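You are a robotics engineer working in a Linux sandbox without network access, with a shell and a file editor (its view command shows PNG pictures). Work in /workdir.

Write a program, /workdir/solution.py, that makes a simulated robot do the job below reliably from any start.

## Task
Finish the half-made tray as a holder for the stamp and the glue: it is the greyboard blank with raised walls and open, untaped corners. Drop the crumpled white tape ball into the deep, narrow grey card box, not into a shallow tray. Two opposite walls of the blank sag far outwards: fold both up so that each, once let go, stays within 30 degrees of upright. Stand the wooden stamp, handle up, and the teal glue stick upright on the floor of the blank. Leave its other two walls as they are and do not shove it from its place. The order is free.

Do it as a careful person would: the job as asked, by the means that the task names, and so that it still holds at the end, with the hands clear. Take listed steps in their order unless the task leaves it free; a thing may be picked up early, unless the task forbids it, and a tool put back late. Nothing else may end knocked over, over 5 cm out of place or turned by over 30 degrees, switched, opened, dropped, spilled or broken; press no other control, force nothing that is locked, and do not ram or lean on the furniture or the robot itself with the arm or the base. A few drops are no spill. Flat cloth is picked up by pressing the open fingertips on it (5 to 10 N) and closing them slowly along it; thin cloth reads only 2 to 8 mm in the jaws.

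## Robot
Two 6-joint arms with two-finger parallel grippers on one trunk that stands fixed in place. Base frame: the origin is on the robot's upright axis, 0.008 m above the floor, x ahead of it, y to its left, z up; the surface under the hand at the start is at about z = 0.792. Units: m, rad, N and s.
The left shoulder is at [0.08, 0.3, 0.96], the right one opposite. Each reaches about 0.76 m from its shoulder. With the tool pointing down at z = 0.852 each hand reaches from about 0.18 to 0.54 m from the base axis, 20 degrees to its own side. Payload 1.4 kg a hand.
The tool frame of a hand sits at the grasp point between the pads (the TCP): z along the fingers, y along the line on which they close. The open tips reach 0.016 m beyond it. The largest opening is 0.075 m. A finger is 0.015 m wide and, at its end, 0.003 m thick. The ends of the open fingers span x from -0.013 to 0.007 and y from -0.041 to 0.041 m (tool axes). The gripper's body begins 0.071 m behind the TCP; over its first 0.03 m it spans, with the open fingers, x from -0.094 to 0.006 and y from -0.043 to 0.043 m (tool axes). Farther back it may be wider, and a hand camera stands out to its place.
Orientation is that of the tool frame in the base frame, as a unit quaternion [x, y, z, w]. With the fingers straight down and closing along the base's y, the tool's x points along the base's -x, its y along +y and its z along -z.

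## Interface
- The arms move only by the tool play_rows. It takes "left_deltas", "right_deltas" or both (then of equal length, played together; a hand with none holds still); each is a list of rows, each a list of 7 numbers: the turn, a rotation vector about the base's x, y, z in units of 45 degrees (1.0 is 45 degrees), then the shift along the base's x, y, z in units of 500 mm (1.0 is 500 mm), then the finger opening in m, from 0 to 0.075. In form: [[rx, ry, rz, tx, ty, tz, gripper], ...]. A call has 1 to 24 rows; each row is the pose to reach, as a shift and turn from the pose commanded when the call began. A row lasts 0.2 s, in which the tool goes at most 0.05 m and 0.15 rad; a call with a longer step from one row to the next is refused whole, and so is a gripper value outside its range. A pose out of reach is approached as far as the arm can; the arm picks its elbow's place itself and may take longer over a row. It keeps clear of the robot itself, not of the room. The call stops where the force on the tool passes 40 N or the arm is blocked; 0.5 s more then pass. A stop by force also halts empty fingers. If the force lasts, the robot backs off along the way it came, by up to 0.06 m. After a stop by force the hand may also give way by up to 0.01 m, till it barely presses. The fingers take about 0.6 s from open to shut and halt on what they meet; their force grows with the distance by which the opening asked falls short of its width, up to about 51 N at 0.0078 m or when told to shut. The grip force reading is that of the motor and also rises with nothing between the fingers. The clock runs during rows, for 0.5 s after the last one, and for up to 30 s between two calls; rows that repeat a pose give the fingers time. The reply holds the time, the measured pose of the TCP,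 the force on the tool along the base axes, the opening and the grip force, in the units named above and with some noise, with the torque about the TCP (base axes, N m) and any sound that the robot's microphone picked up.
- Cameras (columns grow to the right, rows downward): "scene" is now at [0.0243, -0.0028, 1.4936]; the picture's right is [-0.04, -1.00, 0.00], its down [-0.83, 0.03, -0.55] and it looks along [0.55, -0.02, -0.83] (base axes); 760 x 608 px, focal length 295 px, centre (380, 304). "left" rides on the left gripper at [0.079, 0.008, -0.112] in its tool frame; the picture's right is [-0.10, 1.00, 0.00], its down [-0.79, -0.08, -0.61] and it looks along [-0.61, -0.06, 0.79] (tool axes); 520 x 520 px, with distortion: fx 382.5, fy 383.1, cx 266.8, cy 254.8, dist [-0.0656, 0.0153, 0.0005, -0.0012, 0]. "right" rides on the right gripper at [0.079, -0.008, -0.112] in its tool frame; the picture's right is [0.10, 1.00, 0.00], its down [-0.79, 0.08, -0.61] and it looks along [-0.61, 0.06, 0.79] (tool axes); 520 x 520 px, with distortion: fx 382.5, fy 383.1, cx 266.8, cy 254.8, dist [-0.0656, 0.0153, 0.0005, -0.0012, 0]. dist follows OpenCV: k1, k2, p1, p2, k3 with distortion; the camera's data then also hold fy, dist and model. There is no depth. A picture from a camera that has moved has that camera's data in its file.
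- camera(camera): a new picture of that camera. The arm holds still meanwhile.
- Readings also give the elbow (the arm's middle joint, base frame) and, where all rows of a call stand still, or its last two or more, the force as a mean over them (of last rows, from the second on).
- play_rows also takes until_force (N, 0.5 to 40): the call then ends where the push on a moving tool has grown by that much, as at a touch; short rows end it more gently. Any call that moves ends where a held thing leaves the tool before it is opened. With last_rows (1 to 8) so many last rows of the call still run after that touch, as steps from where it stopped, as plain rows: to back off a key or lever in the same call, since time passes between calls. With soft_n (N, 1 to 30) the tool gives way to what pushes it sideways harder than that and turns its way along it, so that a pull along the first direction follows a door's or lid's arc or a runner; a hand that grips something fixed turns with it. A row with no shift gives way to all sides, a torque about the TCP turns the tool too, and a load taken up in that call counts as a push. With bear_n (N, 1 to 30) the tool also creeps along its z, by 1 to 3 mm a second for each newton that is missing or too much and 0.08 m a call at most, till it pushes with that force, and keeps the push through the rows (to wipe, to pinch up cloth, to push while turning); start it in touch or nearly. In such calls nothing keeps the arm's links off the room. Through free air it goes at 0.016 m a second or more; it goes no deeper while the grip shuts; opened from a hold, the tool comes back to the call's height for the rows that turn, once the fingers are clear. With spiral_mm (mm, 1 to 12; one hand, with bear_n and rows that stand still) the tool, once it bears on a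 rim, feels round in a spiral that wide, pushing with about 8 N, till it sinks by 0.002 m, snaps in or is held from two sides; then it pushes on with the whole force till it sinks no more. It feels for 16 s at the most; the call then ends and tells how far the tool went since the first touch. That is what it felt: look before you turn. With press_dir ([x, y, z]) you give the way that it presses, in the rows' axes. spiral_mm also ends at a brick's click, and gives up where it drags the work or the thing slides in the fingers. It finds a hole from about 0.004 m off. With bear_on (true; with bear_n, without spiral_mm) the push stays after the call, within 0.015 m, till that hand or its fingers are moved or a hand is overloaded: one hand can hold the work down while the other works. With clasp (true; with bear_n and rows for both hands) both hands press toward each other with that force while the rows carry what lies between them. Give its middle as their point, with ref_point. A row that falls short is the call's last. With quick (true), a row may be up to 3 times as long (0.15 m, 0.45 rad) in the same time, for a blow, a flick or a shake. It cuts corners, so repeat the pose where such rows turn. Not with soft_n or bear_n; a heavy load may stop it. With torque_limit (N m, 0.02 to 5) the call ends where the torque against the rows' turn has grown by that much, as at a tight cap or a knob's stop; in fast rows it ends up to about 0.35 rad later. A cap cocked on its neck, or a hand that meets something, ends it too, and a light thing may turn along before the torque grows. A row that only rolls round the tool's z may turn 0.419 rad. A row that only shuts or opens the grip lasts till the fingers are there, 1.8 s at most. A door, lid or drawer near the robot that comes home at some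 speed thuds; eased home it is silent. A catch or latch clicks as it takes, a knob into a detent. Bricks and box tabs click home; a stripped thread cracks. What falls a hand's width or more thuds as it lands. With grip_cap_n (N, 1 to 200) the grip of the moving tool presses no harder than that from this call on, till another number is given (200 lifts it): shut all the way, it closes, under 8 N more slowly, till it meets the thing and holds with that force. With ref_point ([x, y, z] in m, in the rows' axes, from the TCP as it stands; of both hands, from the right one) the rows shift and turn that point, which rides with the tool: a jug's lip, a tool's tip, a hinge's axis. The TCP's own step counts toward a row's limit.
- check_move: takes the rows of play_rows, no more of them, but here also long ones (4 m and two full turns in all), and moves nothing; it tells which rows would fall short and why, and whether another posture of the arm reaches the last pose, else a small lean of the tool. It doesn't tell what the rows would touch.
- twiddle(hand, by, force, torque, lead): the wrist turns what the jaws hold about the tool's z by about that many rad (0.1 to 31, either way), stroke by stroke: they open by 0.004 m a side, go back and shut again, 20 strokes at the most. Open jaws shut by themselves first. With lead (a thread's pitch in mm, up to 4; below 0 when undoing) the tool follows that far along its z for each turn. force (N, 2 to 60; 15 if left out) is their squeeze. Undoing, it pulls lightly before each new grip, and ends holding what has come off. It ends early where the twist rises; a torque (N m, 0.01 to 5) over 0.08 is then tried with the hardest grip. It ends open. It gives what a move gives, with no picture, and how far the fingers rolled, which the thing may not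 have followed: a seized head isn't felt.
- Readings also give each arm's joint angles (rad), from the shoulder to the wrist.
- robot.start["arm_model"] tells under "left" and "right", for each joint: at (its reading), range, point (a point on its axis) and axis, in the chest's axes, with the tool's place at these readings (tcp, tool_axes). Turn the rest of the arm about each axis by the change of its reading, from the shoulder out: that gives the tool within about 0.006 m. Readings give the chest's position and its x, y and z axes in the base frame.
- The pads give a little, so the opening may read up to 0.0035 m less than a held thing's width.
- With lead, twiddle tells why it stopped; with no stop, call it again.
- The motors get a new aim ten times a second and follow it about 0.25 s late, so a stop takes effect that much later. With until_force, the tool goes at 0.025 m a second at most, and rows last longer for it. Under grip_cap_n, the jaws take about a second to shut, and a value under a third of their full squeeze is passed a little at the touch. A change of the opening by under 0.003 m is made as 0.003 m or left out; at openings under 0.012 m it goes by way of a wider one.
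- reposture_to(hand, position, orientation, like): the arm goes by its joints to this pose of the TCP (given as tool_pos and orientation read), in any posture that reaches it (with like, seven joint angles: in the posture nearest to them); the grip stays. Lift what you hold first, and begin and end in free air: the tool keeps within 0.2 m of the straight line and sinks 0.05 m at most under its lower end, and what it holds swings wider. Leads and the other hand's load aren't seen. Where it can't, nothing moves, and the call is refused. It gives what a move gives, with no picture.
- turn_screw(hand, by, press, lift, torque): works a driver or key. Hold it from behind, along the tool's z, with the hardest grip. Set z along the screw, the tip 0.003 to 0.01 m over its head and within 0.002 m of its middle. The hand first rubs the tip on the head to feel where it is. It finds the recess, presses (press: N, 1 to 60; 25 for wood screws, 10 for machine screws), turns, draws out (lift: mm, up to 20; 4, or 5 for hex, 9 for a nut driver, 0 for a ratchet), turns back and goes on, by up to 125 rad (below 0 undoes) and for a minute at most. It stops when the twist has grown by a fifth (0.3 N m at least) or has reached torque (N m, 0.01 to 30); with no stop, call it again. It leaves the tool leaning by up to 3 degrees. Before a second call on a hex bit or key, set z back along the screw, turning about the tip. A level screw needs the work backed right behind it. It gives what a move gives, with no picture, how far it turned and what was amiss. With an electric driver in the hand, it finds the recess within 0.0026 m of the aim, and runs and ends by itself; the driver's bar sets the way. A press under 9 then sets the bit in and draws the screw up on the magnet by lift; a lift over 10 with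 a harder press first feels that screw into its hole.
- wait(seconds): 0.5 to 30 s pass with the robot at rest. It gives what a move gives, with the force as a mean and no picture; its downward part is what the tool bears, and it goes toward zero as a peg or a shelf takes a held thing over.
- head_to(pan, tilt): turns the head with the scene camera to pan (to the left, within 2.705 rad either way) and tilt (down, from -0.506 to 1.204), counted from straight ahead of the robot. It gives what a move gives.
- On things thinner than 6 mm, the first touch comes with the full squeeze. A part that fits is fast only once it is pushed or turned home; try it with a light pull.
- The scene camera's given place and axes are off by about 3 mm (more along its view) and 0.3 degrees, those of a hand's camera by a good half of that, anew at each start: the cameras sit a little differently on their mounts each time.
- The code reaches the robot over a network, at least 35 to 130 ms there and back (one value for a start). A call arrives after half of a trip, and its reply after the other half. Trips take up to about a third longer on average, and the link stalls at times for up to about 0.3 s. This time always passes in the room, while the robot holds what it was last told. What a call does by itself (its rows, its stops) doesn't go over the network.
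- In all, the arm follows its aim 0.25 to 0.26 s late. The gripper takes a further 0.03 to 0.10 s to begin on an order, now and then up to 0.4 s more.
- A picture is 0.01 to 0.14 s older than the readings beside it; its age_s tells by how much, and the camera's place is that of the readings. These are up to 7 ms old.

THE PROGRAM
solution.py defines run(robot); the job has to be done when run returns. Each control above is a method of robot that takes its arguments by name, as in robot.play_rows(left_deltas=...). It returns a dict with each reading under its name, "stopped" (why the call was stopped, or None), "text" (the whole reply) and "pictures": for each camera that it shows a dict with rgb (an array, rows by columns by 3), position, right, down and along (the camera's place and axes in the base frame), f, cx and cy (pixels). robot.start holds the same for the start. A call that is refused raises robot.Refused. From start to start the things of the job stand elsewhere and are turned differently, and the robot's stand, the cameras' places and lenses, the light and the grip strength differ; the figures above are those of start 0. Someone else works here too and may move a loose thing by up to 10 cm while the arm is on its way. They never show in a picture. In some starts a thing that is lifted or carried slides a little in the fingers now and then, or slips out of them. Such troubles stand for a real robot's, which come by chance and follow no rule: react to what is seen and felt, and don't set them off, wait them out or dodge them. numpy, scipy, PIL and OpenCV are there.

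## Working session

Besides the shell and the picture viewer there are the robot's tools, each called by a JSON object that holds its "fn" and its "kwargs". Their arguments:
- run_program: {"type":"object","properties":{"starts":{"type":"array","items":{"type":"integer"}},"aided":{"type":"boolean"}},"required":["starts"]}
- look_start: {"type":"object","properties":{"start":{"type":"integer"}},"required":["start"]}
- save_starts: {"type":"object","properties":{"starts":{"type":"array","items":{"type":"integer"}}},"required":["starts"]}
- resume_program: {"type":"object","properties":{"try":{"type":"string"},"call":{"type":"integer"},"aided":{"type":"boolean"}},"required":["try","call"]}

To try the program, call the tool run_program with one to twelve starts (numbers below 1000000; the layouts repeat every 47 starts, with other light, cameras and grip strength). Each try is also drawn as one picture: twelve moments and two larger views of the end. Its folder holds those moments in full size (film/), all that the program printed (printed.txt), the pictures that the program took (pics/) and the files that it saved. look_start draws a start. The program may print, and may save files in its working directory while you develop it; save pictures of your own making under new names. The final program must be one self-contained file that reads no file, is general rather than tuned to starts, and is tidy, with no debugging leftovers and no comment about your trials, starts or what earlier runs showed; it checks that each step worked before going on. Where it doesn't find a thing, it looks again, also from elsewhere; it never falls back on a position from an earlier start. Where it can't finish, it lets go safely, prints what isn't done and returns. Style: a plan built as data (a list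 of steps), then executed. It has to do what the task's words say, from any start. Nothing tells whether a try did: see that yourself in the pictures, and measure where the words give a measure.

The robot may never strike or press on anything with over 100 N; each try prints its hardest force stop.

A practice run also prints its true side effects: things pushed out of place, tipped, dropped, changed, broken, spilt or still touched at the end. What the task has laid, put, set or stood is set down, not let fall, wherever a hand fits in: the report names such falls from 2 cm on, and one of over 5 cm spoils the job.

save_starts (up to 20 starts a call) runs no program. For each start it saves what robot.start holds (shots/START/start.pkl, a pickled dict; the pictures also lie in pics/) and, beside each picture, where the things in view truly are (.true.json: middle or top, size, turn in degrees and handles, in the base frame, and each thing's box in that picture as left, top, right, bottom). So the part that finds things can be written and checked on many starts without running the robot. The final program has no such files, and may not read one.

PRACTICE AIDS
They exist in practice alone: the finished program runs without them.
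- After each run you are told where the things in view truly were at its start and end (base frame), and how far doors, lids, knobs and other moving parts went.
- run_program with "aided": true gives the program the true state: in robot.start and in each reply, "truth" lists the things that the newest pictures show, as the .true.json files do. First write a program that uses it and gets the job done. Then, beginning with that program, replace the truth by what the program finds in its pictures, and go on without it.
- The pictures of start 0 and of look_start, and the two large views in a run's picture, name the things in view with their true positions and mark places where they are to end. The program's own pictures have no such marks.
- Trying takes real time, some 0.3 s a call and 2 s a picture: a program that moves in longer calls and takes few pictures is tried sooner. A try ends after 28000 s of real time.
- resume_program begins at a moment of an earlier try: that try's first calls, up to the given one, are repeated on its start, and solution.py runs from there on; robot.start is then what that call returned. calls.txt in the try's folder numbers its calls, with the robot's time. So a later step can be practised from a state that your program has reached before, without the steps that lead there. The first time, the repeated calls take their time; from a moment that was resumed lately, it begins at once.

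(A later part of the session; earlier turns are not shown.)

View /workdir/pics/m.png

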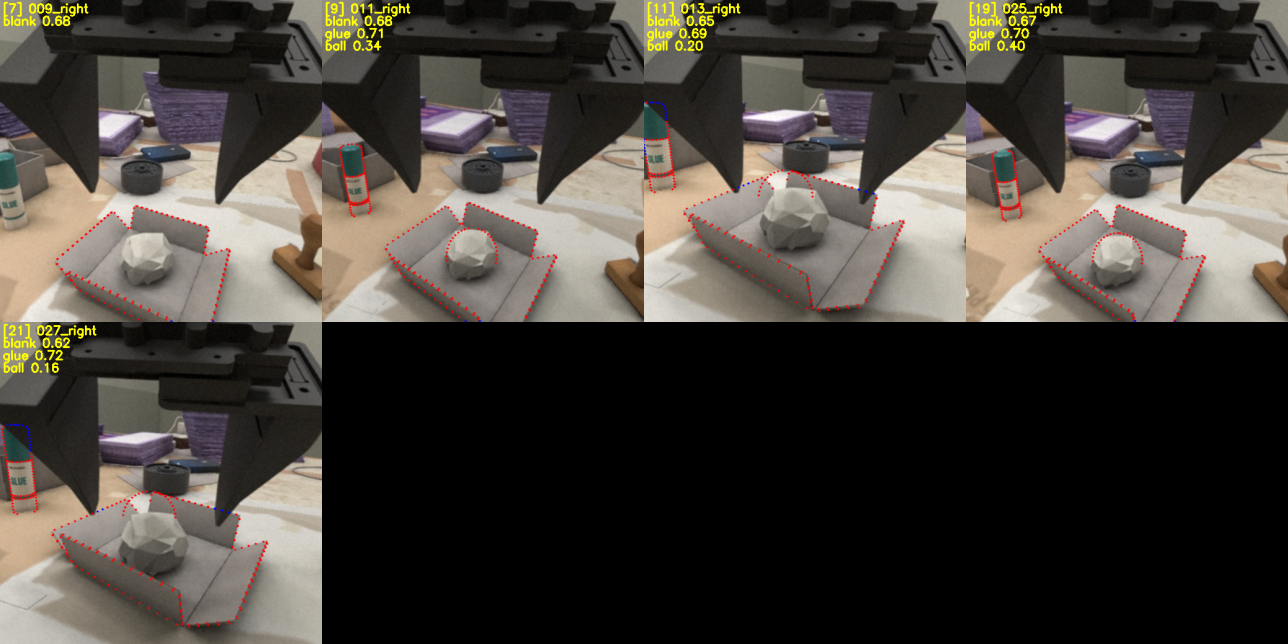

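```bash
cd /workdir && ls && wc -l vision.py motion.py plan.py eyes.py task.py dbg.py && cat vision.py
```

```text
__pycache__
a.txt
an1.py
b.txt
base.py
col.py
dbg.py
exp1.py
exp2.py
exp3.py
exp4.py
exp5.py
eyes.py
gm.py
kin.py
mk.sh
mock.py
mont.py
motion.py
ortho.py
ov.py
ov2.py
pics
plan.py
runs
sheet.py
shots
show.py
solution.py
start0
t_ball.py
t_dim.py
t_hand.py
t_kin.py
t_lay.py
t_off.py
t_off2.py
t_plan.py
t_scene.py
t_zoom.py
tab.py
task.py
vision.py
  506 vision.py
  183 motion.py
  179 plan.py
   88 eyes.py
  155 task.py
   56 dbg.py
 1167 total
"""Finish the half-made tray: bin the tape ball, fold up the sagging walls, stand stamp and glue in it.

The head camera finds the things by their shapes; a hand camera measures each one again from close
by, which also tells how far that hand truly is from its readings. Every reach is tried on a model
of the arm and the things before it is made, and every step is checked by looking.
"""
import copy
import itertools

import cv2
import numpy as np
from numpy.linalg import inv
from scipy.spatial.transform import Rotation

X, Y, Z = np.eye(3)
MM = 0.001
DEG = np.pi / 180


def turn(vector):
    return cv2.Rodrigues(np.asarray(vector, float))[0]


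def turn_vector(matrix):
    return Rotation.from_matrix(matrix).as_rotvec()


def norm(a):
    return np.linalg.norm(a, axis=-1)


def unit(a):
    return a / np.maximum(norm(a), 1e-12)[..., None]


def bearing(a):
    return np.arctan2(a[1], a[0])


def wrap(angle):
    return (angle + np.pi) % (2 * np.pi) - np.pi


def circle(angles):
    return np.stack([np.cos(angles), np.sin(angles), 0 * angles], -1)


def pose(p=np.zeros(3), R=np.eye(3)):
    """A 4 x 4 pose, or an array of them."""
    matrix = np.zeros(np.broadcast_shapes(np.shape(p)[:-1], np.shape(R)[:-2]) + (4, 4))
    matrix[..., :3, :3], matrix[..., :3, 3], matrix[..., 3, 3] = R, p, 1
    return matrix


def about(axis, angles):
    angles, cross = np.asarray(angles)[..., None, None], np.cross(np.eye(3), axis)
    return pose(R=np.eye(3) + np.sin(angles) * cross + (1 - np.cos(angles)) * (cross @ cross))


def place(poses):
    return poses[..., :3, 3]


def carried(poses, points):
    """The points as each of the poses places them, in one list."""
    poses = np.reshape(poses, (-1, 4, 4))
    return (points.reshape(-1, 3) @ poses[:, :3, :3].transpose(0, 2, 1) + place(poses)[:, None]).reshape(-1, 3)


def apart(a, b):
    """The distance and the angle between poses."""
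    cosine = ((a[..., :3, :3] * b[..., :3, :3]).sum((-1, -2)) - 1) / 2
    return norm(place(a) - place(b)), np.arccos(np.clip(cosine, -1, 1))


def line(start, goal, step=0.02):
    shift, angle = apart(start, goal)
    shares = np.linspace(0, 1, int(max(shift, angle / 5) / step) + 2)[:, None]
    turns = Rotation.from_rotvec(shares * turn_vector((goal @ inv(start))[:3, :3])).as_matrix()
    return pose(place(start) + shares * (place(goal) - place(start)), turns @ start[:3, :3])


# ------------------------------------------------------------------ the things

class Placed:
    """Something at p with the axes R (columns)."""

    @property
    def pose(self):
        return pose(self.p, self.R)

    @pose.setter
    def pose(self, matrix):
        self.p, self.R = place(matrix), matrix[:3, :3]


class Block:
    """A cuboid: its middle, its half sizes and its axes (columns)."""

    def __init__(self, middle, half, axes=np.eye(3)):
        self.middle, self.half, self.axes = np.asarray(middle, float), np.asarray(half, float), axes

    @classmethod
    def mm(cls, middle, size):
        return cls(np.array(middle) * MM, np.array(size) * MM / 2)

    def distance(self, points):
        outside = np.abs((points - self.middle) @ self.axes) - self.half
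        return norm(np.maximum(outside, 0)) + np.minimum(outside.max(-1), 0)

    def hides(self, points, eye):
        start = (points - self.middle) @ self.axes
        ray = (eye - points) @ self.axes + 1e-12
        half = self.half - 0.1 * MM
        a, b = (-half - start) / ray, (half - start) / ray
        return np.maximum(np.minimum(a, b).max(1), 0) < np.minimum(np.maximum(a, b).min(1), 1)

    def edges(self, spacing):
        for k in np.flatnonzero(self.half > 3 * MM):
            count = max(2, round(2 * self.half[k] / spacing))
            spots = itertools.product((np.arange(count) * 2 + 1) / count - 1, (-1, 1), (-1, 1))
            points = self.middle + (np.roll(list(spots), k, 1) * self.half) @ self.axes.T
            yield points, np.tile(self.axes[:, k], (len(points), 1))


class Thing(Placed):
    """A shape made of blocks and a turned part, with the middle of its foot at p and its axes R."""
    blocks = ()         # flat-sided parts
    profile = ()        # the turned part: (radius, height) in mm, from the bottom up
    rings = ()          # circles that show on it
    cores = ()          # blocks that stand for the turned part when it is an obstacle
    radius = 50 * MM    # of a sphere that holds it
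    colour = "grey"
    coloured = ()       # points, in mm, at which that colour shows
    symmetry = np.pi    # the least turn that leaves it looking the same; 0 if round
    spacing = 7 * MM    # between the points of its outline
    roughness = 0.3 * MM
    rolls = (0,)        # of the hand, in degrees from level jaws, at which it can be gripped
    sure = 0.4          # the least likeness that counts as having seen it

    def __init__(self):
        self.p, self.R, self.walls = None, np.eye(3), np.zeros(0)

    def at(self, p, R=None):
        twin = copy.copy(self)
        twin.p, twin.R = p, self.R if R is None else R
        return twin

    def adopt(self, twin):
        self.p, self.R, self.walls = twin.p, twin.R, twin.walls

    def turned(self, spot):
        """It standing at that spot, in all its turns."""
        yaws = np.arange(0, self.symmetry, 0.014 / self.radius) if self.symmetry else [0]
        return [self.at(spot, turn(Z * yaw)) for yaw in yaws]

    def variants(self):
        """How it may look where it was last seen."""
        return [self]

    @property
    def middle(self):
        return self.p + self.R[:, 2] * self.height / 2

    @property
    def lean(self):
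        return np.arccos(np.clip(self.R[2, 2], -1, 1))

    def own(self, points):
        return (points - self.p) @ self.R

    def base(self, points):
        return points @ self.R.T + self.p

    def gaps(self, points):
        """Each point's distance from it, up to 0.04 m."""
        gaps, near = np.full(len(points), 0.04), norm(points - self.middle) < self.radius + 0.04
        if near.any():
            points = self.own(points[near])
            gaps[near] = np.min([block.distance(points) for block in (*self.blocks, *self.cores)], 0)
        return gaps

    def gap(self, points):
        return self.gaps(points).min()

    @property
    def gape(self):
        """The opening with which the fingers come to it."""
        return min(self.width + 40 * MM, 75 * MM)

    @property
    def release(self):
        """The opening with which they leave it."""
        return self.width + 18 * MM

    def hulls(self):
        corners = np.array(list(itertools.product((-1, 1), repeat=3)))
        return [self.base(block.middle + corners * block.half @ block.axes.T)
                for block in (*self.blocks, *self.cores)]

    def skin(self):
        """Points on its edges, in its own axes."""
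        return np.vstack([edge[0] for block in (*self.blocks, *self.cores) for edge in block.edges(12 * MM)])

    def hides(self, points, eye):
        points, eye = self.own(points), self.own(eye)
        return np.any([block.hides(points, eye) for block in (*self.blocks, *self.cores)], 0)

    def round_edges(self, eye):
        """The limbs and rings of the turned part as seen from eye, in the thing's own axes."""
        profile = np.array(self.profile) * MM
        along = np.r_[0, np.cumsum(norm(np.diff(profile, axis=0)))]
        steps = np.arange(0, along[-1], 0.1 * MM)
        smooth = np.ones(9) / 9
        r, z = (np.convolve(np.interp(steps, along, column), smooth, "valid") for column in profile.T)
        out, up = unit(np.c_[np.gradient(z), -np.gradient(r)]).T
        cosine = (r * out + up * (z - eye[2])) / (np.maximum(out, 1e-6) * norm(eye[:2]))
        r, z, out, up, cosine = (a[np.abs(cosine) < 1] for a in (r, z, out, up, cosine))
        for side in (-1, 1) if len(r) else ():
            radial = circle(bearing(eye) + side * np.arccos(cosine))
            points = radial * r[:, None] + np.outer(z, Z)
            rays = unit(points - eye)
            seen_length = np.r_[0, np.cumsum(norm(np.diff(rays, axis=0)))] * norm(eye)
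            keep = np.unique(seen_length // self.spacing, return_index=True)[1]
            yield points[keep], unit(np.cross(radial * out[:, None] + np.outer(up, Z), rays))[keep]
        for radius, height in np.reshape(self.rings, (-1, 2)) * MM:
            radial = circle(bearing(eye) + np.linspace(-1.1, 1.1, round(2.2 * radius / self.spacing) + 1))
            yield radial * radius + height * Z, np.cross(Z, radial)

    def outline(self, eye):
        """Points on the edges that show from eye, their directions, and the block that each is on."""
        eye, blocks = self.own(eye), self.blocks
        pieces = [(*edge, k) for k, block in enumerate(blocks) for edge in block.edges(self.spacing)]
        if self.profile:
            pieces += [(*edge, -1) for edge in self.round_edges(eye)]
        points, tangents = (np.vstack([piece[i] for piece in pieces]) for i in (0, 1))
        part = np.concatenate([np.full(len(piece[0]), piece[2]) for piece in pieces])
        shows = np.ones(len(points), bool)
        for block in blocks:
            shows &= ~block.hides(points, eye)
        if self.profile:
            radius, height = np.array(self.profile).T * MM
            sight = points[:, None] + unit(eye - points)[:, None] * np.arange(3, 70, 4)[:, None] * MM
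            solid = np.interp(sight[..., 2], height, radius, left=0, right=0) - 0.4 * MM
            shows &= (norm(sight[..., :2]) > solid).all(1)
        return self.base(points[shows]), tangents[shows] @ self.R.T, part[shows]


class Blank(Thing):
    """Wall k is hinged on the floor's edge at k quarter turns from x; its angle is 0 when flat."""
    name, height, radius, half, card = "blank", 33.5 * MM, 95 * MM, 49.4 * MM, 1.3 * MM
    sagging = (1, 3)
    coloured = [(0, 62, 12), (0, -62, 12), (54, 0, 18), (-54, 0, 18), (30, 36, 2), (30, -36, 2)]

    def __init__(self):
        super().__init__()
        self.walls = np.array([73, 39, 73, 39]) * DEG

    @property
    def blocks(self):
        blocks = []
        for k, angle in enumerate(self.walls):
            out = circle(k * np.pi / 2)
            axes = turn(Z * k * np.pi / 2) @ turn(-Y * angle)
            middle = out * self.half + (Z * self.card + axes[:, 0] * self.height) / 2
            blocks.append(Block(middle, [self.height / 2, self.half - self.card / 2, self.card / 2], axes))
        return blocks + [Block(Z * self.card / 2, [self.half, self.half, self.card / 2])]

    def variants(self):
        variants = [self]
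        for k, angle in itertools.product(self.sagging, np.array([40, 52, 64, 76, 88, 100]) * DEG):
            variants.append(self.at(self.p))
            variants[-1].walls = np.where(np.arange(4) == k, angle, self.walls)
        return variants

    def crease(self, k):
        """The middle of wall k's crease and the level direction outwards from it."""
        out = circle(k * np.pi / 2)
        return self.base(out * self.half + Z * self.card / 2), self.R @ out


def open_box(length, width, height, card=1.6):
    return ([Block.mm((s * (length - card) / 2, 0, height / 2), (card, width, height)) for s in (-1, 1)]
            + [Block.mm((0, s * (width - card) / 2, height / 2), (length, card, height)) for s in (-1, 1)]
            + [Block.mm((0, 0, card / 2), (length - 2 * card, width - 2 * card, card))])


class Box(Thing):
    name, height, radius = "box", 60 * MM, 68 * MM
    blocks = open_box(94.7, 74.7, 60)
    coloured = [(x, y, 55) for x in (-30, 30) for y in (-22, 22)]


class Stamp(Thing):
    name, height, spacing, colour = "stamp", 75 * MM, 3.5 * MM, "wood"
    blocks = [Block.mm((0, 0, 10), (56, 28, 14)), Block.mm((0, 0, 1.5), (52, 24, 3))]
    profile = [(8.3, 17), (6, 26), (6, 42), (12.3, 54), (14, 63), (9.5, 72), (0, 75)]
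    cores = [Block.mm((0, 0, 33), (12, 12, 32)), Block.mm((0, 0, 61), (25, 25, 26))]
    coloured = [(0, 0, 66), (0, 0, 56), (0, 0, 38), (0, 0, 20), (19, 0, 16), (-19, 0, 16)]
    hold, width, squeeze, half_of_blank = 61 * MM, 28 * MM, 25, -1
    rolls = (0, -28, 28)


class Glue(Thing):
    name, height, spacing, colour, symmetry = "glue", 97 * MM, 3.5 * MM, "teal", 0
    profile = [(0, -0.1), (12, 0), (12, 94), (9, 96.2), (0, 97)]
    rings = [(12, 18.5), (12, 22), (12, 60)]
    cores = [Block.mm((0, 0, 48.5), (22, 22, 97))]
    coloured = [(0, 0, 68), (0, 0, 78), (0, 0, 88)]
    hold, width, squeeze, half_of_blank = 70 * MM, 24 * MM, 18, 1


class Ball(Thing):
    name, height, spacing, colour, symmetry = "ball", 44 * MM, 4 * MM, "white", 0
    profile = [(25.5 * np.sin(a), 18.5 - 25.5 * np.cos(a)) for a in np.linspace(0.75, np.pi, 48)]
    cores = [Block.mm((0, 0, 22), (42, 42, 42))]
    coloured = [(0, 0, 38), (10, 0, 30), (-10, 0, 30), (0, 10, 30), (0, -10, 30)]
    roughness, sure = 1.6 * MM, 0.2
    hold, width, squeeze = 23 * MM, 46 * MM, 14
    rolls = (0, -20, 20)

    def outline(self, eye):
        """Only the upper arc: the underside is lost in its own shadow."""
        points, tangents, part = super().outline(eye)
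        upper = points[:, 2] >= np.percentile(points[:, 2], 42)
        return points[upper], tangents[upper], part[upper]


# ------------------------------------------------------------------ seeing

def ramp(values, low, high):
    return np.clip((values - low) / (high - low), 0, 1)


class View(Placed):
    """A picture without its distortion, and its camera at p with the axes R (right, down, along)."""

    def __init__(self, picture, others=()):
        self.f = np.array([picture["f"], picture.get("fy", picture["f"])])
        self.centre = np.array([picture["cx"], picture["cy"]]) - 0.5
        self.p = np.array(picture["position"], float)
        self.R = turn(turn_vector(np.array([picture[k] for k in ("right", "down", "along")]).T))
        self.others = others
        rgb = np.ascontiguousarray(picture["rgb"])
        if picture.get("dist") is not None:
            lens = np.array([[self.f[0], 0, self.centre[0]], [0, self.f[1], self.centre[1]], [0, 0, 1]])
            rgb = cv2.undistort(rgb, lens, np.array(picture["dist"], float))
        red, green, blue = np.log(rgb.astype(np.float32) + 8).transpose(2, 0, 1)
        self.tones = np.dstack([(red + 2 * green + blue) / 4, red - green, blue - green])
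        self.free = np.zeros(rgb.shape[:2], np.float32)
        self.free[3:-3, 3:-3] = 1
        self.cache = {}

    def project(self, points):
        seen = (points - self.p) @ self.R
        return seen[..., :2] / np.maximum(seen[..., 2:], 0.01) * self.f + self.centre

    def ray(self, pixel):
        return unit(self.R @ np.r_[(pixel - self.centre) / self.f, 1])

    def scale(self, point):
        """Pixels to the metre at that point."""
        return self.f[0] / max((point - self.p) @ self.R[:, 2], 0.03)

    def mask(self, hulls, margin):
        for hull in hulls:
            corners = cv2.convexHull(self.project(hull).astype(np.int32))
            cv2.fillConvexPoly(self.free, corners, 0)
            cv2.polylines(self.free, [corners], True, 0, 2 * margin)

    def pick(self, image, pixels):
        """The image's values at the nearest whole pixels."""
        rows, columns = image.shape[:2]
        u, v = (np.clip(pixels[..., i] + 0.5, 0, n - 1).astype(int) for i, n in enumerate((columns, rows)))
        return image[v, u]

    def slopes(self, blur):
        """The tones' slopes, and each pixel's edge as a complex number of twice its direction."""
        blur = 0.7 * 1.25 ** max(0, round(np.log(blur / 0.7) / np.log(1.25)))
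        if blur not in self.cache:
            soft = cv2.GaussianBlur(self.tones, (0, 0), blur) * np.float32(2.5 * np.hypot(blur, 0.9) / 8)
            du, dv = cv2.Sobel(soft, -1, 1, 0), cv2.Sobel(soft, -1, 0, 1)
            power = (du * du + dv * dv).sum(2)
            nearby = cv2.dilate(power, np.ones((2 * round(1.3 * blur) + 1,) * 2))
            edge = ((du + 1j * dv) ** 2).sum(2) / np.sqrt((power + 1e-9) * (nearby + 0.1 ** 2))
            self.cache[blur] = du, dv, edge * self.free
        return self.cache[blur]

    def paint(self, colour):
        """How much each pixel is of that colour, from 0 to 1."""
        if colour not in self.cache:
            light, red, blue = cv2.GaussianBlur(self.tones, (0, 0), 0.8).transpose(2, 0, 1)
            if colour == "teal":
                share = ramp(-red, 0.08, 0.3) * ramp(-np.abs(blue), -0.35, -0.2)
            elif colour == "wood":
                share = ramp(red, 0.14, 0.26) * ramp(-blue, 0.15, 0.3) * ramp(blue, -1, -0.75)
            else:
                share = ramp(-np.hypot(red - 0.04, blue + 0.05), -0.17, -0.08)
            if colour == "white":
                share = share * ramp(light - np.percentile(light[self.free > 0], 90), -0.7, 0)
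            self.cache[colour] = share * self.free
        return self.cache[colour]

    def trace(self, thing):
        """The thing's outline: points, pixels, the directions across it in the picture, and parts."""
        points, tangents, part = thing.outline(self.p)
        shows = np.ones(len(points), bool)
        for other in self.others:
            if other.name != thing.name and norm(other.p - thing.p) < 0.25:
                shows &= ~other.hides(points, self.p)
        if shows.sum() > 8:
            points, tangents, part = points[shows], tangents[shows], part[shows]
        pixels = self.project(points)
        across = unit(self.project(points + tangents * MM) - pixels)[:, ::-1] * [1, -1]
        return points, pixels, across, part

    def likeness(self, thing, slack=0.0, shifts=np.zeros((1, 2))):
        """How well the picture shows the thing's edges and colour, for each shift in pixels."""
        _, pixels, across, _ = self.trace(thing)
        edge = self.slopes(max(slack, thing.roughness, 0.5 * MM) * self.scale(thing.middle))[2]
        pixels = pixels + shifts[:, None]
        agreement = (self.pick(edge, pixels) @ (across[:, 0] - 1j * across[:, 1]) ** 2).real
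        agreement /= np.maximum(self.pick(self.free, pixels).sum(1), 0.7 * len(across))
        spots = self.project(thing.base(np.array(thing.coloured) * MM)) + shifts[:, None]
        colour = self.pick(self.paint(thing.colour), spots).sum(1)
        colour /= np.maximum(self.pick(self.free, spots).sum(1), 1)
        return agreement * (0.3 + 0.7 * colour)

    def search(self, guesses, reach, slack):
        """For each guess the shift, up to reach metres, at which it fits best; the best come first."""
        found = []
        for guess in guesses:
            scale = self.scale(guess.middle)
            steps = np.arange(-reach * scale, reach * scale, max(1.0, 0.8 * slack * scale))
            shifts = np.stack(np.meshgrid(steps, steps), -1).reshape(-1, 2)
            spots = self.project(guess.base(np.array(guess.coloured) * MM)) + shifts[:, None]
            shifts = shifts[self.pick(self.paint(guess.colour), spots).mean(1) > 0.2]
            if len(shifts):
                likeness = self.likeness(guess, slack, shifts)
                found.append((likeness.max(), guess, shifts[likeness.argmax()]))
        return [entry[1:] for entry in sorted(found, key=lambda entry: -entry[0])]

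    def snap(self, pixels, across, reach, blur):
        """How far across the outline the nearest good edge lies, and how far to trust that."""
        steps = np.arange(-np.ceil(2 * reach) - 1, np.ceil(2 * reach) + 2) / 2
        line = (pixels[:, None] + across[:, None] * steps[:, None]).astype(np.float32)
        du, dv = (cv2.remap(slope, line, None, cv2.INTER_CUBIC) for slope in self.slopes(blur)[:2])
        u, v = across.T[:, :, None, None]
        strength = np.maximum(norm(du * u + dv * v) - norm(du * v - dv * u), 0)
        before, here, after = strength[:, :-2], strength[:, 1:-1], strength[:, 2:]
        merit = here / (here + 0.08) * ((here > before) & (here >= after))
        merit *= self.pick(self.free, line[:, 1:-1])
        best = np.arange(len(pixels)), (merit * np.exp(-(steps[1:-1] / reach) ** 2)).argmax(1)
        bend = np.maximum(2 * here[best] - before[best] - after[best], 1e-6)
        return steps[1:-1][best[1]] + np.clip((after[best] - before[best]) / bend, -1, 1) / 4, merit[best]

    def fit(self, thing, shift, doubt, pivot=np.zeros(3)):
        """Move the thing and the camera until the outline lies on the picture's edges.

        doubt holds how far each may be off: the camera's turn about pivot and its shift, the thing's
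        turn and shift, then its walls' angles. Gives the likeness, the thing and the corrected view.
        """
        view, start, state = copy.copy(self), thing, np.zeros(len(doubt))
        scale = self.scale(thing.middle)
        for reach in np.array([0, 0, 6, 5, 4, 3, 3, 2, 2, 1.5, 1, 1]) * MM:
            points, pixels, across, part = view.trace(thing)
            if reach:
                reach = max(reach * scale, 2.5 * thing.roughness * scale, 1 + reach / (4 * MM))
                gap, trust = view.snap(pixels, across, reach, max(reach / 6, thing.roughness * scale))
            else:
                points, across = np.repeat(points, 2, 0), np.tile(np.eye(2), (len(points), 1))
                gap = across @ (self.project(start.middle) + shift - view.project(thing.middle))
                trust, part, reach = np.full(len(gap), 0.3), np.full(len(gap), -1), 10
            seen = (points - view.p) @ view.R
            pull = across * view.f / seen[:, 2:]
            pull = np.c_[pull, -(pull * seen[:, :2]).sum(1) / seen[:, 2]] @ view.R.T
            columns = [-np.cross(points - pivot, pull), -pull, np.cross(points - thing.p, pull), pull]
            for k in range(len(thing.walls)):
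                hinge, out = thing.crease(k)
                columns.append(np.cross(points - hinge, pull) @ np.cross(out, Z) * (part == k))
            slope, step = np.column_stack(columns) * doubt, np.zeros(len(doubt))
            for _ in range(4):
                weight = trust / (1 + (3 * (gap - slope @ step) / reach) ** 2) / (1 + reach)
                step = np.linalg.solve(slope.T * weight @ slope + np.eye(len(doubt)),
                                       slope.T @ (weight * gap) - state)
            state += step
            change = state * doubt
            view.R = turn(change[:3]) @ self.R
            view.p = pivot + turn(change[:3]) @ (self.p - pivot) + change[3:6]
            thing = start.at(start.p + change[9:12], turn(change[6:9]) @ start.R)
            thing.walls = start.walls + change[12:]
        return view.likeness(thing)[0], thing, view

    def find(self, guesses, reach, doubt, tries=1, pivot=np.zeros(3)):
        """The best fit of the most promising guesses, each shifted by up to reach metres."""
        fits = [self.fit(*start, doubt, pivot) for start in self.search(guesses, reach, 3.3 * MM)[:tries]]
        return max(fits, key=lambda fit: fit[0], default=(0, guesses[0], self))

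    def shows(self, thing):
        return norm(thing.p - self.p) < 0.42 and self.pick(self.free, self.trace(thing)[1]).mean() > 0.7


def doubts(thing, camera_turn=0.0, camera_shift=0.0, spin=0.3, slide=0.02, lean=0.0, rise=0.0, walls=0.0):
    spin = spin if thing.symmetry or thing.lean > 0.5 else lean
    return np.r_[np.ones(3) * camera_turn, np.ones(3) * camera_shift, lean, lean, spin, slide, slide, rise,
                 np.ones(len(thing.walls)) * walls]
```

```bash
cd /workdir && cat motion.py plan.py
```

```text
from vision import *


# ------------------------------------------------------------------ the arms

FAST, STEADY, SLOW = 0.04, 0.02, 0.008                  # metres a row
LAG = np.array([4, 12, 10, 7, 6, 6]) * 0.001            # by which friction holds each joint back, in rad
WIDE = 0.075
FULL_GRIP = 200

# Cross-sections of the hand in mm, in the tool's axes: x from and to, y from and to, z.
FINGER = [(-6, 2, 0, 3, 16), (-17, 6, 0, 6, -6), (-76, 6, 0, 28, -62)]
PLATE = [(-94, 7, -45, 45, -62), (-94, 7, -45, 45, -101)]
MOTOR = [(-74, -14, -30, 30, -101), (-74, -14, -30, 30, -200)]
STALK = [(-14, 76, -10, 10, -112), (-14, 76, -10, 10, -128)]
CAMERA = [(76, 96, -18, 18, -110), (76, 96, -18, 18, -132)]


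class Trouble(Exception):
    """Something is not as it should be, so the step is begun anew."""


def skin(sections):
    """Points all over each of the solids between these cross-sections."""
    grid = np.array(list(itertools.product(np.linspace(0, 1, 5), repeat=3)))
    u, v, w = grid[(grid % 1 == 0).any(1)].T
    solids = []
    for first, second in zip(sections, sections[1:]):
        x0, x1, y0, y1, z = np.outer(first, 1 - w) + np.outer(second, w)
        solids.append(np.c_[x0 + u * (x1 - x0), y0 + v * (y1 - y0), z] * MM)
    return np.array(solids)


FINGER_SKIN = skin(FINGER)
BODY_SKIN = np.hstack([skin(PLATE), skin(MOTOR), skin(STALK), skin(CAMERA)])[0]


def fingers(opening):
    finger = FINGER_SKIN + Y * opening / 2
    return np.vstack([finger, finger * [1, -1, 1]])


def between(rows, at):
    """The rows interpolated at fractional row numbers."""
    return np.column_stack([np.interp(at, np.arange(len(rows)), column) for column in np.transpose(rows)])


class Linkage:
    """One arm's joints: yaw, shoulder, elbow (0 when straight), wrist pitch, wrist yaw and roll."""

    def __init__(self, model, chest):
        foot, shoulder, _, elbow, wrist, knuckle, flange = np.array(model["point"]) + chest
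        tool = np.array(model["tool_axes"])
        knuckle = flange + tool[2] * ((knuckle - flange) @ tool[2])
        self.origin = np.r_[foot[:2], shoulder[2]]
        links = np.diff([self.origin, shoulder, elbow, wrist, knuckle], axis=0)
        self.lengths = norm(links)
        self.tcp = tool @ (model["tcp"] + chest - knuckle)
        straight = model["at"][3] - np.arccos(unit(links[1]) @ unit(links[2]))
        limits = np.delete(model["range"], 2, 0)
        self.low, self.high = limits.T - [0, 0, straight, -straight, limits[4].mean(), 0]
        self.low[2] = 0.22

    def forward(self, joints):
        links = [X * self.lengths[0], *np.outer(self.lengths[1:], Z), np.zeros(3), self.tcp]
        tool = pose(self.origin)
        for axis, angle, link in zip((Z, Y, Y, Y, X, Z), np.moveaxis(joints, -1, 0), links):
            tool = tool @ about(axis, angle) @ pose(link)
        return tool

    def inverse(self, tool):
        out, upper, fore, last = self.lengths
        x, y, z = np.moveaxis(place(tool) - tool[..., :3, :3] @ self.tcp - self.origin, -1, 0)
        yaw = np.arctan2(y, x)
        axes = about(Z, -yaw) @ tool
        pitch = np.arctan2(axes[..., 0, 2], axes[..., 2, 2]) % (2 * np.pi)
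        ahead, up = np.hypot(x, y) - out - last * np.sin(pitch), z - last * np.cos(pitch)
        elbow = np.arccos(np.clip((ahead ** 2 + up ** 2 - upper ** 2 - fore ** 2) / (2 * upper * fore), -1, 1))
        shoulder = np.arctan2(ahead, up) - np.arctan2(fore * np.sin(elbow), upper + fore * np.cos(elbow))
        return np.stack([yaw, shoulder, elbow, pitch - shoulder - elbow,
                         -np.arcsin(np.clip(axes[..., 1, 2], -1, 1)),
                         np.arctan2(axes[..., 1, 0], axes[..., 1, 1])], -1)

    def within(self, joints, margin=0.015):
        return ((joints > self.low + margin) & (joints < self.high - margin)).all(-1)


class Arm:
    """Moves one hand. Poses are true ones: the readings, corrected by what its camera has shown."""

    def __init__(self, robot, side):
        self.robot, self.side = robot, side
        self.linkage = Linkage(robot.start["arm_model"][side], np.array(robot.start["chest position"]))
        self.offset, self.twist, self.measured = np.zeros(3), np.eye(4), False
        self.held = self.grasp = None                   # grasp: the hand's pose in the held thing's axes
        self.read(robot.start)
        self.aim, self.jaws = self.joints, WIDE         # as last commanded

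    def read(self, reply):
        axes = Rotation.from_quat(reply[self.side + "_orientation"]).as_matrix()
        self.reading = pose(reply[self.side + "_tool_pos"], axes)
        self.joints = self.linkage.inverse(self.reading)
        self.opening = reply[self.side + "_opening"]
        self.carry_along()

    def carry_along(self):
        if self.held:
            self.held.pose = self.pose @ inv(self.grasp)

    @property
    def pose(self):
        return pose(self.offset) @ self.reading @ self.twist

    def correct(self, true_pose):
        self.offset = place(true_pose) - place(self.reading)
        self.twist = pose(R=(inv(self.reading) @ true_pose)[:3, :3])
        self.carry_along()

    def skin(self, opening=None):
        """Points all over the hand and what it holds, in the tool's axes."""
        held = [carried(inv(self.grasp), self.held.skin())] if self.held else []
        return np.vstack([*fingers(opening or self.opening), BODY_SKIN, *held])

    def pose_at(self, joints):
        return pose(self.offset) @ self.linkage.forward(joints) @ self.twist

    def joints_for(self, poses):
        return self.linkage.inverse(pose(-self.offset) @ poses @ self.twist.T)

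    def strain(self, poses):
        """How awkward each pose is for the arm; infinite if it is out of easy reach."""
        joints = self.joints_for(poses)
        cost = (4 * np.maximum(0.9 - joints[..., 2], 0) ** 2 + 4 * np.maximum(joints[..., 3] - 1.5, 0) ** 2
                + 0.6 * joints[..., 4] ** 2 + 0.3 * joints[..., 5] ** 2 + 2 * (1 + poses[..., 2, 2]))
        return np.where(self.linkage.within(joints, [0.1, 0.1, 0.22, 0.08, 0.3, 0.1]), cost, np.inf)

    def play(self, aims, **options):
        """Play rows of joint angles and an opening; gives why the arm stopped short, if it did."""
        for first in range(0, len(aims), 24):
            part = aims[first:first + 24]
            start, poses = self.linkage.forward(self.aim), self.linkage.forward(part[:, :6])
            rows = np.c_[turn_vector((poses @ inv(start))[:, :3, :3]) / (45 * DEG),
                         (place(poses) - place(start)) / 0.5, np.clip(part[:, 6], 0, WIDE)]
            reply = self.robot.play_rows(**{self.side + "_deltas": rows.tolist()}, **options)
            self.read(reply)
            self.aim, self.jaws = part[-1, :6], part[-1, 6]
            if reply["stopped"] or "out of reach" in reply["text"]:
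                self.aim = self.joints
                return reply["stopped"] or "out of reach"
        return None

    def follow(self, postures, pace, openings=None):
        """Go through these postures, each joint's aim leading it by as much as it lags."""
        keys = np.vstack([np.r_[self.joints, self.jaws],
                          np.c_[postures, np.broadcast_to(self.jaws if openings is None else openings,
                                                          len(postures))]])
        lead = np.r_[LAG, 0] * np.clip(np.diff(keys, axis=0) / 0.002, -1, 1)
        keys = np.vstack([np.r_[self.aim, self.jaws], *np.stack([keys[:-1] + lead, keys[1:] + lead], 1)])
        fine = np.linspace(0, len(keys) - 1, 16 * len(keys) - 15)
        poses = self.linkage.forward(between(keys, fine)[:, :6])
        shift, angle = apart(poses[1:], poses[:-1])
        time = np.r_[0, np.cumsum(np.maximum(shift, angle / 3.2) / pace + 1e-6)]
        rows = np.linspace(0, time[-1], int(time[-1]) + 2)[1:]
        stopped = self.play(between(keys, np.interp(rows, time, fine)))
        if stopped:
            raise Trouble(f"the {self.side} arm stopped: {stopped}")

    def reach(self, poses):
        joints = self.joints_for(poses)
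        if not self.linkage.within(joints).all():
            raise Trouble(f"a pose is out of the {self.side} arm's reach")
        return joints

    def move(self, goal, pace=STEADY, exact=False):
        """Go there in a straight line; if exact, make up for what the readings show to be missing."""
        self.follow(self.reach(line(self.pose, goal)[1:]), pace)
        for _ in range(2 if exact else 0):
            if apart(self.pose, goal)[0] > 1.6 * MM:
                self.follow([self.reach(goal)], STEADY)

    def grip(self, opening, force=None):
        options = {"grip_cap_n": force} if force else {}
        self.play(np.array([np.r_[self.aim, opening]] * 2), **options)
from motion import *


# ------------------------------------------------------------------ finding ways

TABLE = 0.80            # the table's rough height, until a hand's camera has measured it
BLOCKED = 100           # the cost of a way on which the hand would touch something
LIFT = 48 * MM          # takes a thing over the blank's walls or the box's rim
FOLD_GAPE = 36 * MM     # takes in a sagging wall from its crease to its edge
BACK = pose(-Z * 60 * MM)
DOWN = about(Y, np.pi)


def slants(headings, tilts):
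    """Orientations of the hand with its jaws level, its fingers tilted from straight down towards a heading."""
    return (about(Z, headings)[:, None] @ about(Y, -np.asarray(tilts)) @ DOWN).reshape(-1, 4, 4)


SLANTS = slants(np.arange(0, 360, 10) * DEG, np.arange(0, 91, 5) * DEG)


def choices(*factors):
    """All products of one pose from each factor, and their costs. A factor is (poses, costs)."""
    poses, costs = np.eye(4)[None], np.zeros(1)
    for options, prices in factors:
        options = np.reshape(options, (-1, 4, 4))
        poses = (poses[:, None] @ options).reshape(-1, 4, 4)
        costs = np.add.outer(costs, np.broadcast_to(prices, len(options))).ravel()
    return poses, costs


def tightness(gaps, ample=0.03):
    gaps = np.array(gaps)
    return (3 * np.maximum(1 - gaps / ample, 0) ** 2 + BLOCKED * (gaps < 2 * MM)).sum()


def cheapest(costs, extra):
    """The least of cost plus extra(*index), and its index. extra is asked only where it can matter."""
    best, choice = BLOCKED, None
    for index in zip(*np.unravel_index(np.argsort(costs, axis=None), costs.shape)):
        if costs[index] >= best:
            break
        total = costs[index] + extra(*index)
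        if total < best:
            best, choice = total, index
    return best, choice


class Bench:
    """What is known of the table and the things on it, and how a hand can move among them."""

    def __init__(self):
        self.table = TABLE
        self.things = self.blank, self.box, self.stamp, self.glue, self.ball = (
            Blank(), Box(), Stamp(), Glue(), Ball())

    def known(self, *but):
        return [thing for thing in self.things if thing.p is not None and thing not in but]

    def crowding(self, poses, opening, *but):
        """The cost of how near the hand comes to the table and the things at these poses."""
        tips, body = carried(poses, fingers(opening)), carried(poses, BODY_SKIN)
        gaps = [min(thing.gap(tips), thing.gap(body) - 6 * MM) for thing in self.known(*but)]
        return (tightness(gaps + [body[:, 2].min() - self.table - 6 * MM])
                + tightness([tips[:, 2].min() - self.table], 5 * MM))

    def route(self, arm, goal):
        """Postures from where the arm is to the goal, raised as far as the things between ask for."""
        ends, things = np.array([arm.joints, goal]), self.known(arm.held)
        routes, rises = [], np.array([0, 0.04, 0.08, 0.13, 0.2, 0.3])
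        for rise in rises:
            raised = np.minimum(ends + [0, -rise, 0, rise, 0, 0], arm.linkage.high - 0.05)
            routes.append(np.array([ends[0], *between(raised, [0.02, 0.98]), ends[1]]))

        def cost(index):
            poses = arm.pose_at(between(routes[index], np.r_[0.3, 0.6, np.linspace(1, 2, 20), 2.4, 2.7]))
            points = carried(poses, arm.skin())
            afar = np.min([norm((points - thing.p)[:, :2]) for thing in things] or [1], 0)
            clutter = self.table + np.interp(afar, [0.2, 0.3], [0.02, 0.11])
            gaps = np.min([points[:, 2] - clutter] + [thing.gaps(points) for thing in things], 0)
            gaps = gaps.reshape(len(poses), -1).min(1)
            return sum(np.maximum(1 - gaps / 0.035, 0) ** 2 + 10 * np.maximum(1 - gaps / 0.012, 0))

        choice = cheapest(2 * rises, cost)[1]
        return routes[choice[0] if choice else -1][1:]

    def viewpoint(self, arm, thing, like=None):
        """A pose for a good look at the thing, on the way to the pose like, if that is given."""
        aside = [0, -0.06, 0.06] if arm.held else [0]
        poses, costs = choices((pose(thing.middle) @ SLANTS, 0),
                               (pose(np.outer([-0.14, -0.17, -0.21], Z) - X * 0.005), [0, 0.15, 0.35]),
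                               (pose(np.outer(aside, Y)), 0))
        costs += arm.strain(poses) + 60 * np.maximum(self.table + 0.135 - place(poses)[:, 2], 0)
        if like is not None:
            costs += 3 * apart(poses, like)[1] ** 2
        points, others = thing.base(thing.skin()), self.known(arm.held)

        def cost(index):
            eye = skin(CAMERA)[0].mean(0)
            hidden = sum(other.hides(points, carried(poses[index], eye)[0]).mean()
                         for other in others if other is not thing)
            if arm.held:
                hidden += arm.held.hides(carried(arm.pose @ inv(poses[index]), points),
                                         carried(arm.pose, eye)[0]).mean()
            hand = carried(poses[index], arm.skin(None if arm.held else WIDE))
            return 4 * hidden + tightness([other.gap(hand) for other in others], 0.04)

        choice = cheapest(costs, cost)[1]
        if not choice:
            raise Trouble(f"the {arm.side} hand cannot get a view of the {thing.name}")
        return poses[choice]

    def way_to_put(self, arm, thing, grasps, pick_costs, targets, target_costs):
        """The best pair of a grasp and a target: its cost, the grasp, and the thing's pose when put."""
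        poses = targets @ (np.eye(4) if thing is self.ball else grasps[:, None])
        costs = np.maximum(arm.strain(poses), arm.strain(pose(Z * LIFT) @ poses))
        costs = costs + pick_costs[:, None] + target_costs
        poses, seen = np.broadcast_to(poses, costs.shape + (4, 4)), {}

        def cost(*index):
            hand, key = poses[index], (poses[index].round(3) + 0.0).tobytes()
            if key not in seen:
                seen[key] = self.crowding([pose(Z * LIFT) @ hand, hand, hand @ BACK], thing.release, thing)
            return seen[key]

        best, choice = cheapest(costs, cost)
        return (best, grasps[choice[0]], poses[choice] @ inv(grasps[choice[0]])) if choice else (best, None, None)

    def way_to_move(self, arm, thing, targets):
        grasps, costs = choices((pose(Z * thing.hold) @ SLANTS, 0),
                                (about(Z, np.array(thing.rolls) * DEG), np.abs(thing.rolls) / 8),
                                (pose(np.outer([0, -7 * MM], Z)), [0, 2]))
        poses = thing.pose @ grasps
        keys = np.stack([poses @ BACK, poses, pose(Z * LIFT) @ poses], 1)
        costs += arm.strain(keys).max(1)
        for index in np.flatnonzero(costs < BLOCKED):
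            costs[index] += self.crowding(keys[index], thing.gape, thing)
        free = costs <= min(BLOCKED, costs.min() + (0 if thing is self.ball else 10))
        return self.way_to_put(arm, thing, grasps[free], costs[free], *targets)

    def targets_in_box(self, ball):
        """Poses of the hand at which the ball hangs in or over the box's mouth, and their costs."""
        heights = np.array([0, 8, 18, 30, 45, 55])
        return choices((self.box.pose @ pose(np.outer([0, -10 * MM, 10 * MM], X)), [0, 1, 1]),
                       (pose(np.outer(self.box.height + heights * MM, Z)), heights / 6),
                       (SLANTS, 0), (about(Z, [0, -0.7, 0.7]), [0, 1, 1]))

    def targets_in_blank(self, thing):
        """Poses at which the thing stands in its own half of the blank's floor, and their costs."""
        blank, points = self.blank, thing.skin()
        poses, costs = choices((blank.pose @ pose(np.outer([-20 * MM, 0, 20 * MM], X) + Z * blank.card), 0),
                               (pose(np.outer([24, 18, 12], Y) * MM * thing.half_of_blank), [0, 0.7, 1.5]),
                               (about(Z, np.arange(0, 360, 10) * DEG), 0))
        for index, target in enumerate(poses):
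            stood = carried(target, points)
            inside = blank.half - np.abs(blank.own(stood)[:, :2]).max()
            costs[index] += 2 * tightness([inside] + [other.gap(stood) for other in self.known(thing, blank)],
                                          16 * MM)
        return poses[costs < BLOCKED], costs[costs < BLOCKED]

    def way_to_fold(self, arm, k):
        """The cost and the hand's pose, in the blank's axes, with its shut fingertips over wall k's crease."""
        blank, out = self.blank, circle(k * np.pi / 2)
        spots, banks = np.array([-36, -20, -5, 10, 24, 36]), np.array([0, 8, 16])
        poses, costs = choices((pose(out * blank.half + np.outer(spots * MM, X)), np.abs(spots - 5) / 40),
                               (about(np.cross(out, Z), banks * DEG), banks / 6),
                               (pose(Z * 8 * MM) @ slants([0], np.arange(15, 61, 5) * DEG), 0),
                               (pose([-2 * MM, 0, -16 * MM]), 0))
        keys = blank.pose @ pose([out * 16 * MM + Z * LIFT, out * 16 * MM, Z * 12 * MM, Z * LIFT]) @ poses[:, None]
        costs += arm.strain(keys).max(1)
        neighbours = [blank.blocks[(k + side) % 4] for side in (-1, 1)]

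        def cost(index):
            tips = carried(poses[index], fingers(10 * MM))
            return (tightness([wall.distance(tips).min() for wall in neighbours], 15 * MM)
                    + self.crowding(keys[index], FOLD_GAPE, blank))

        best, choice = cheapest(costs, cost)
        return best, choice and poses[choice]
```

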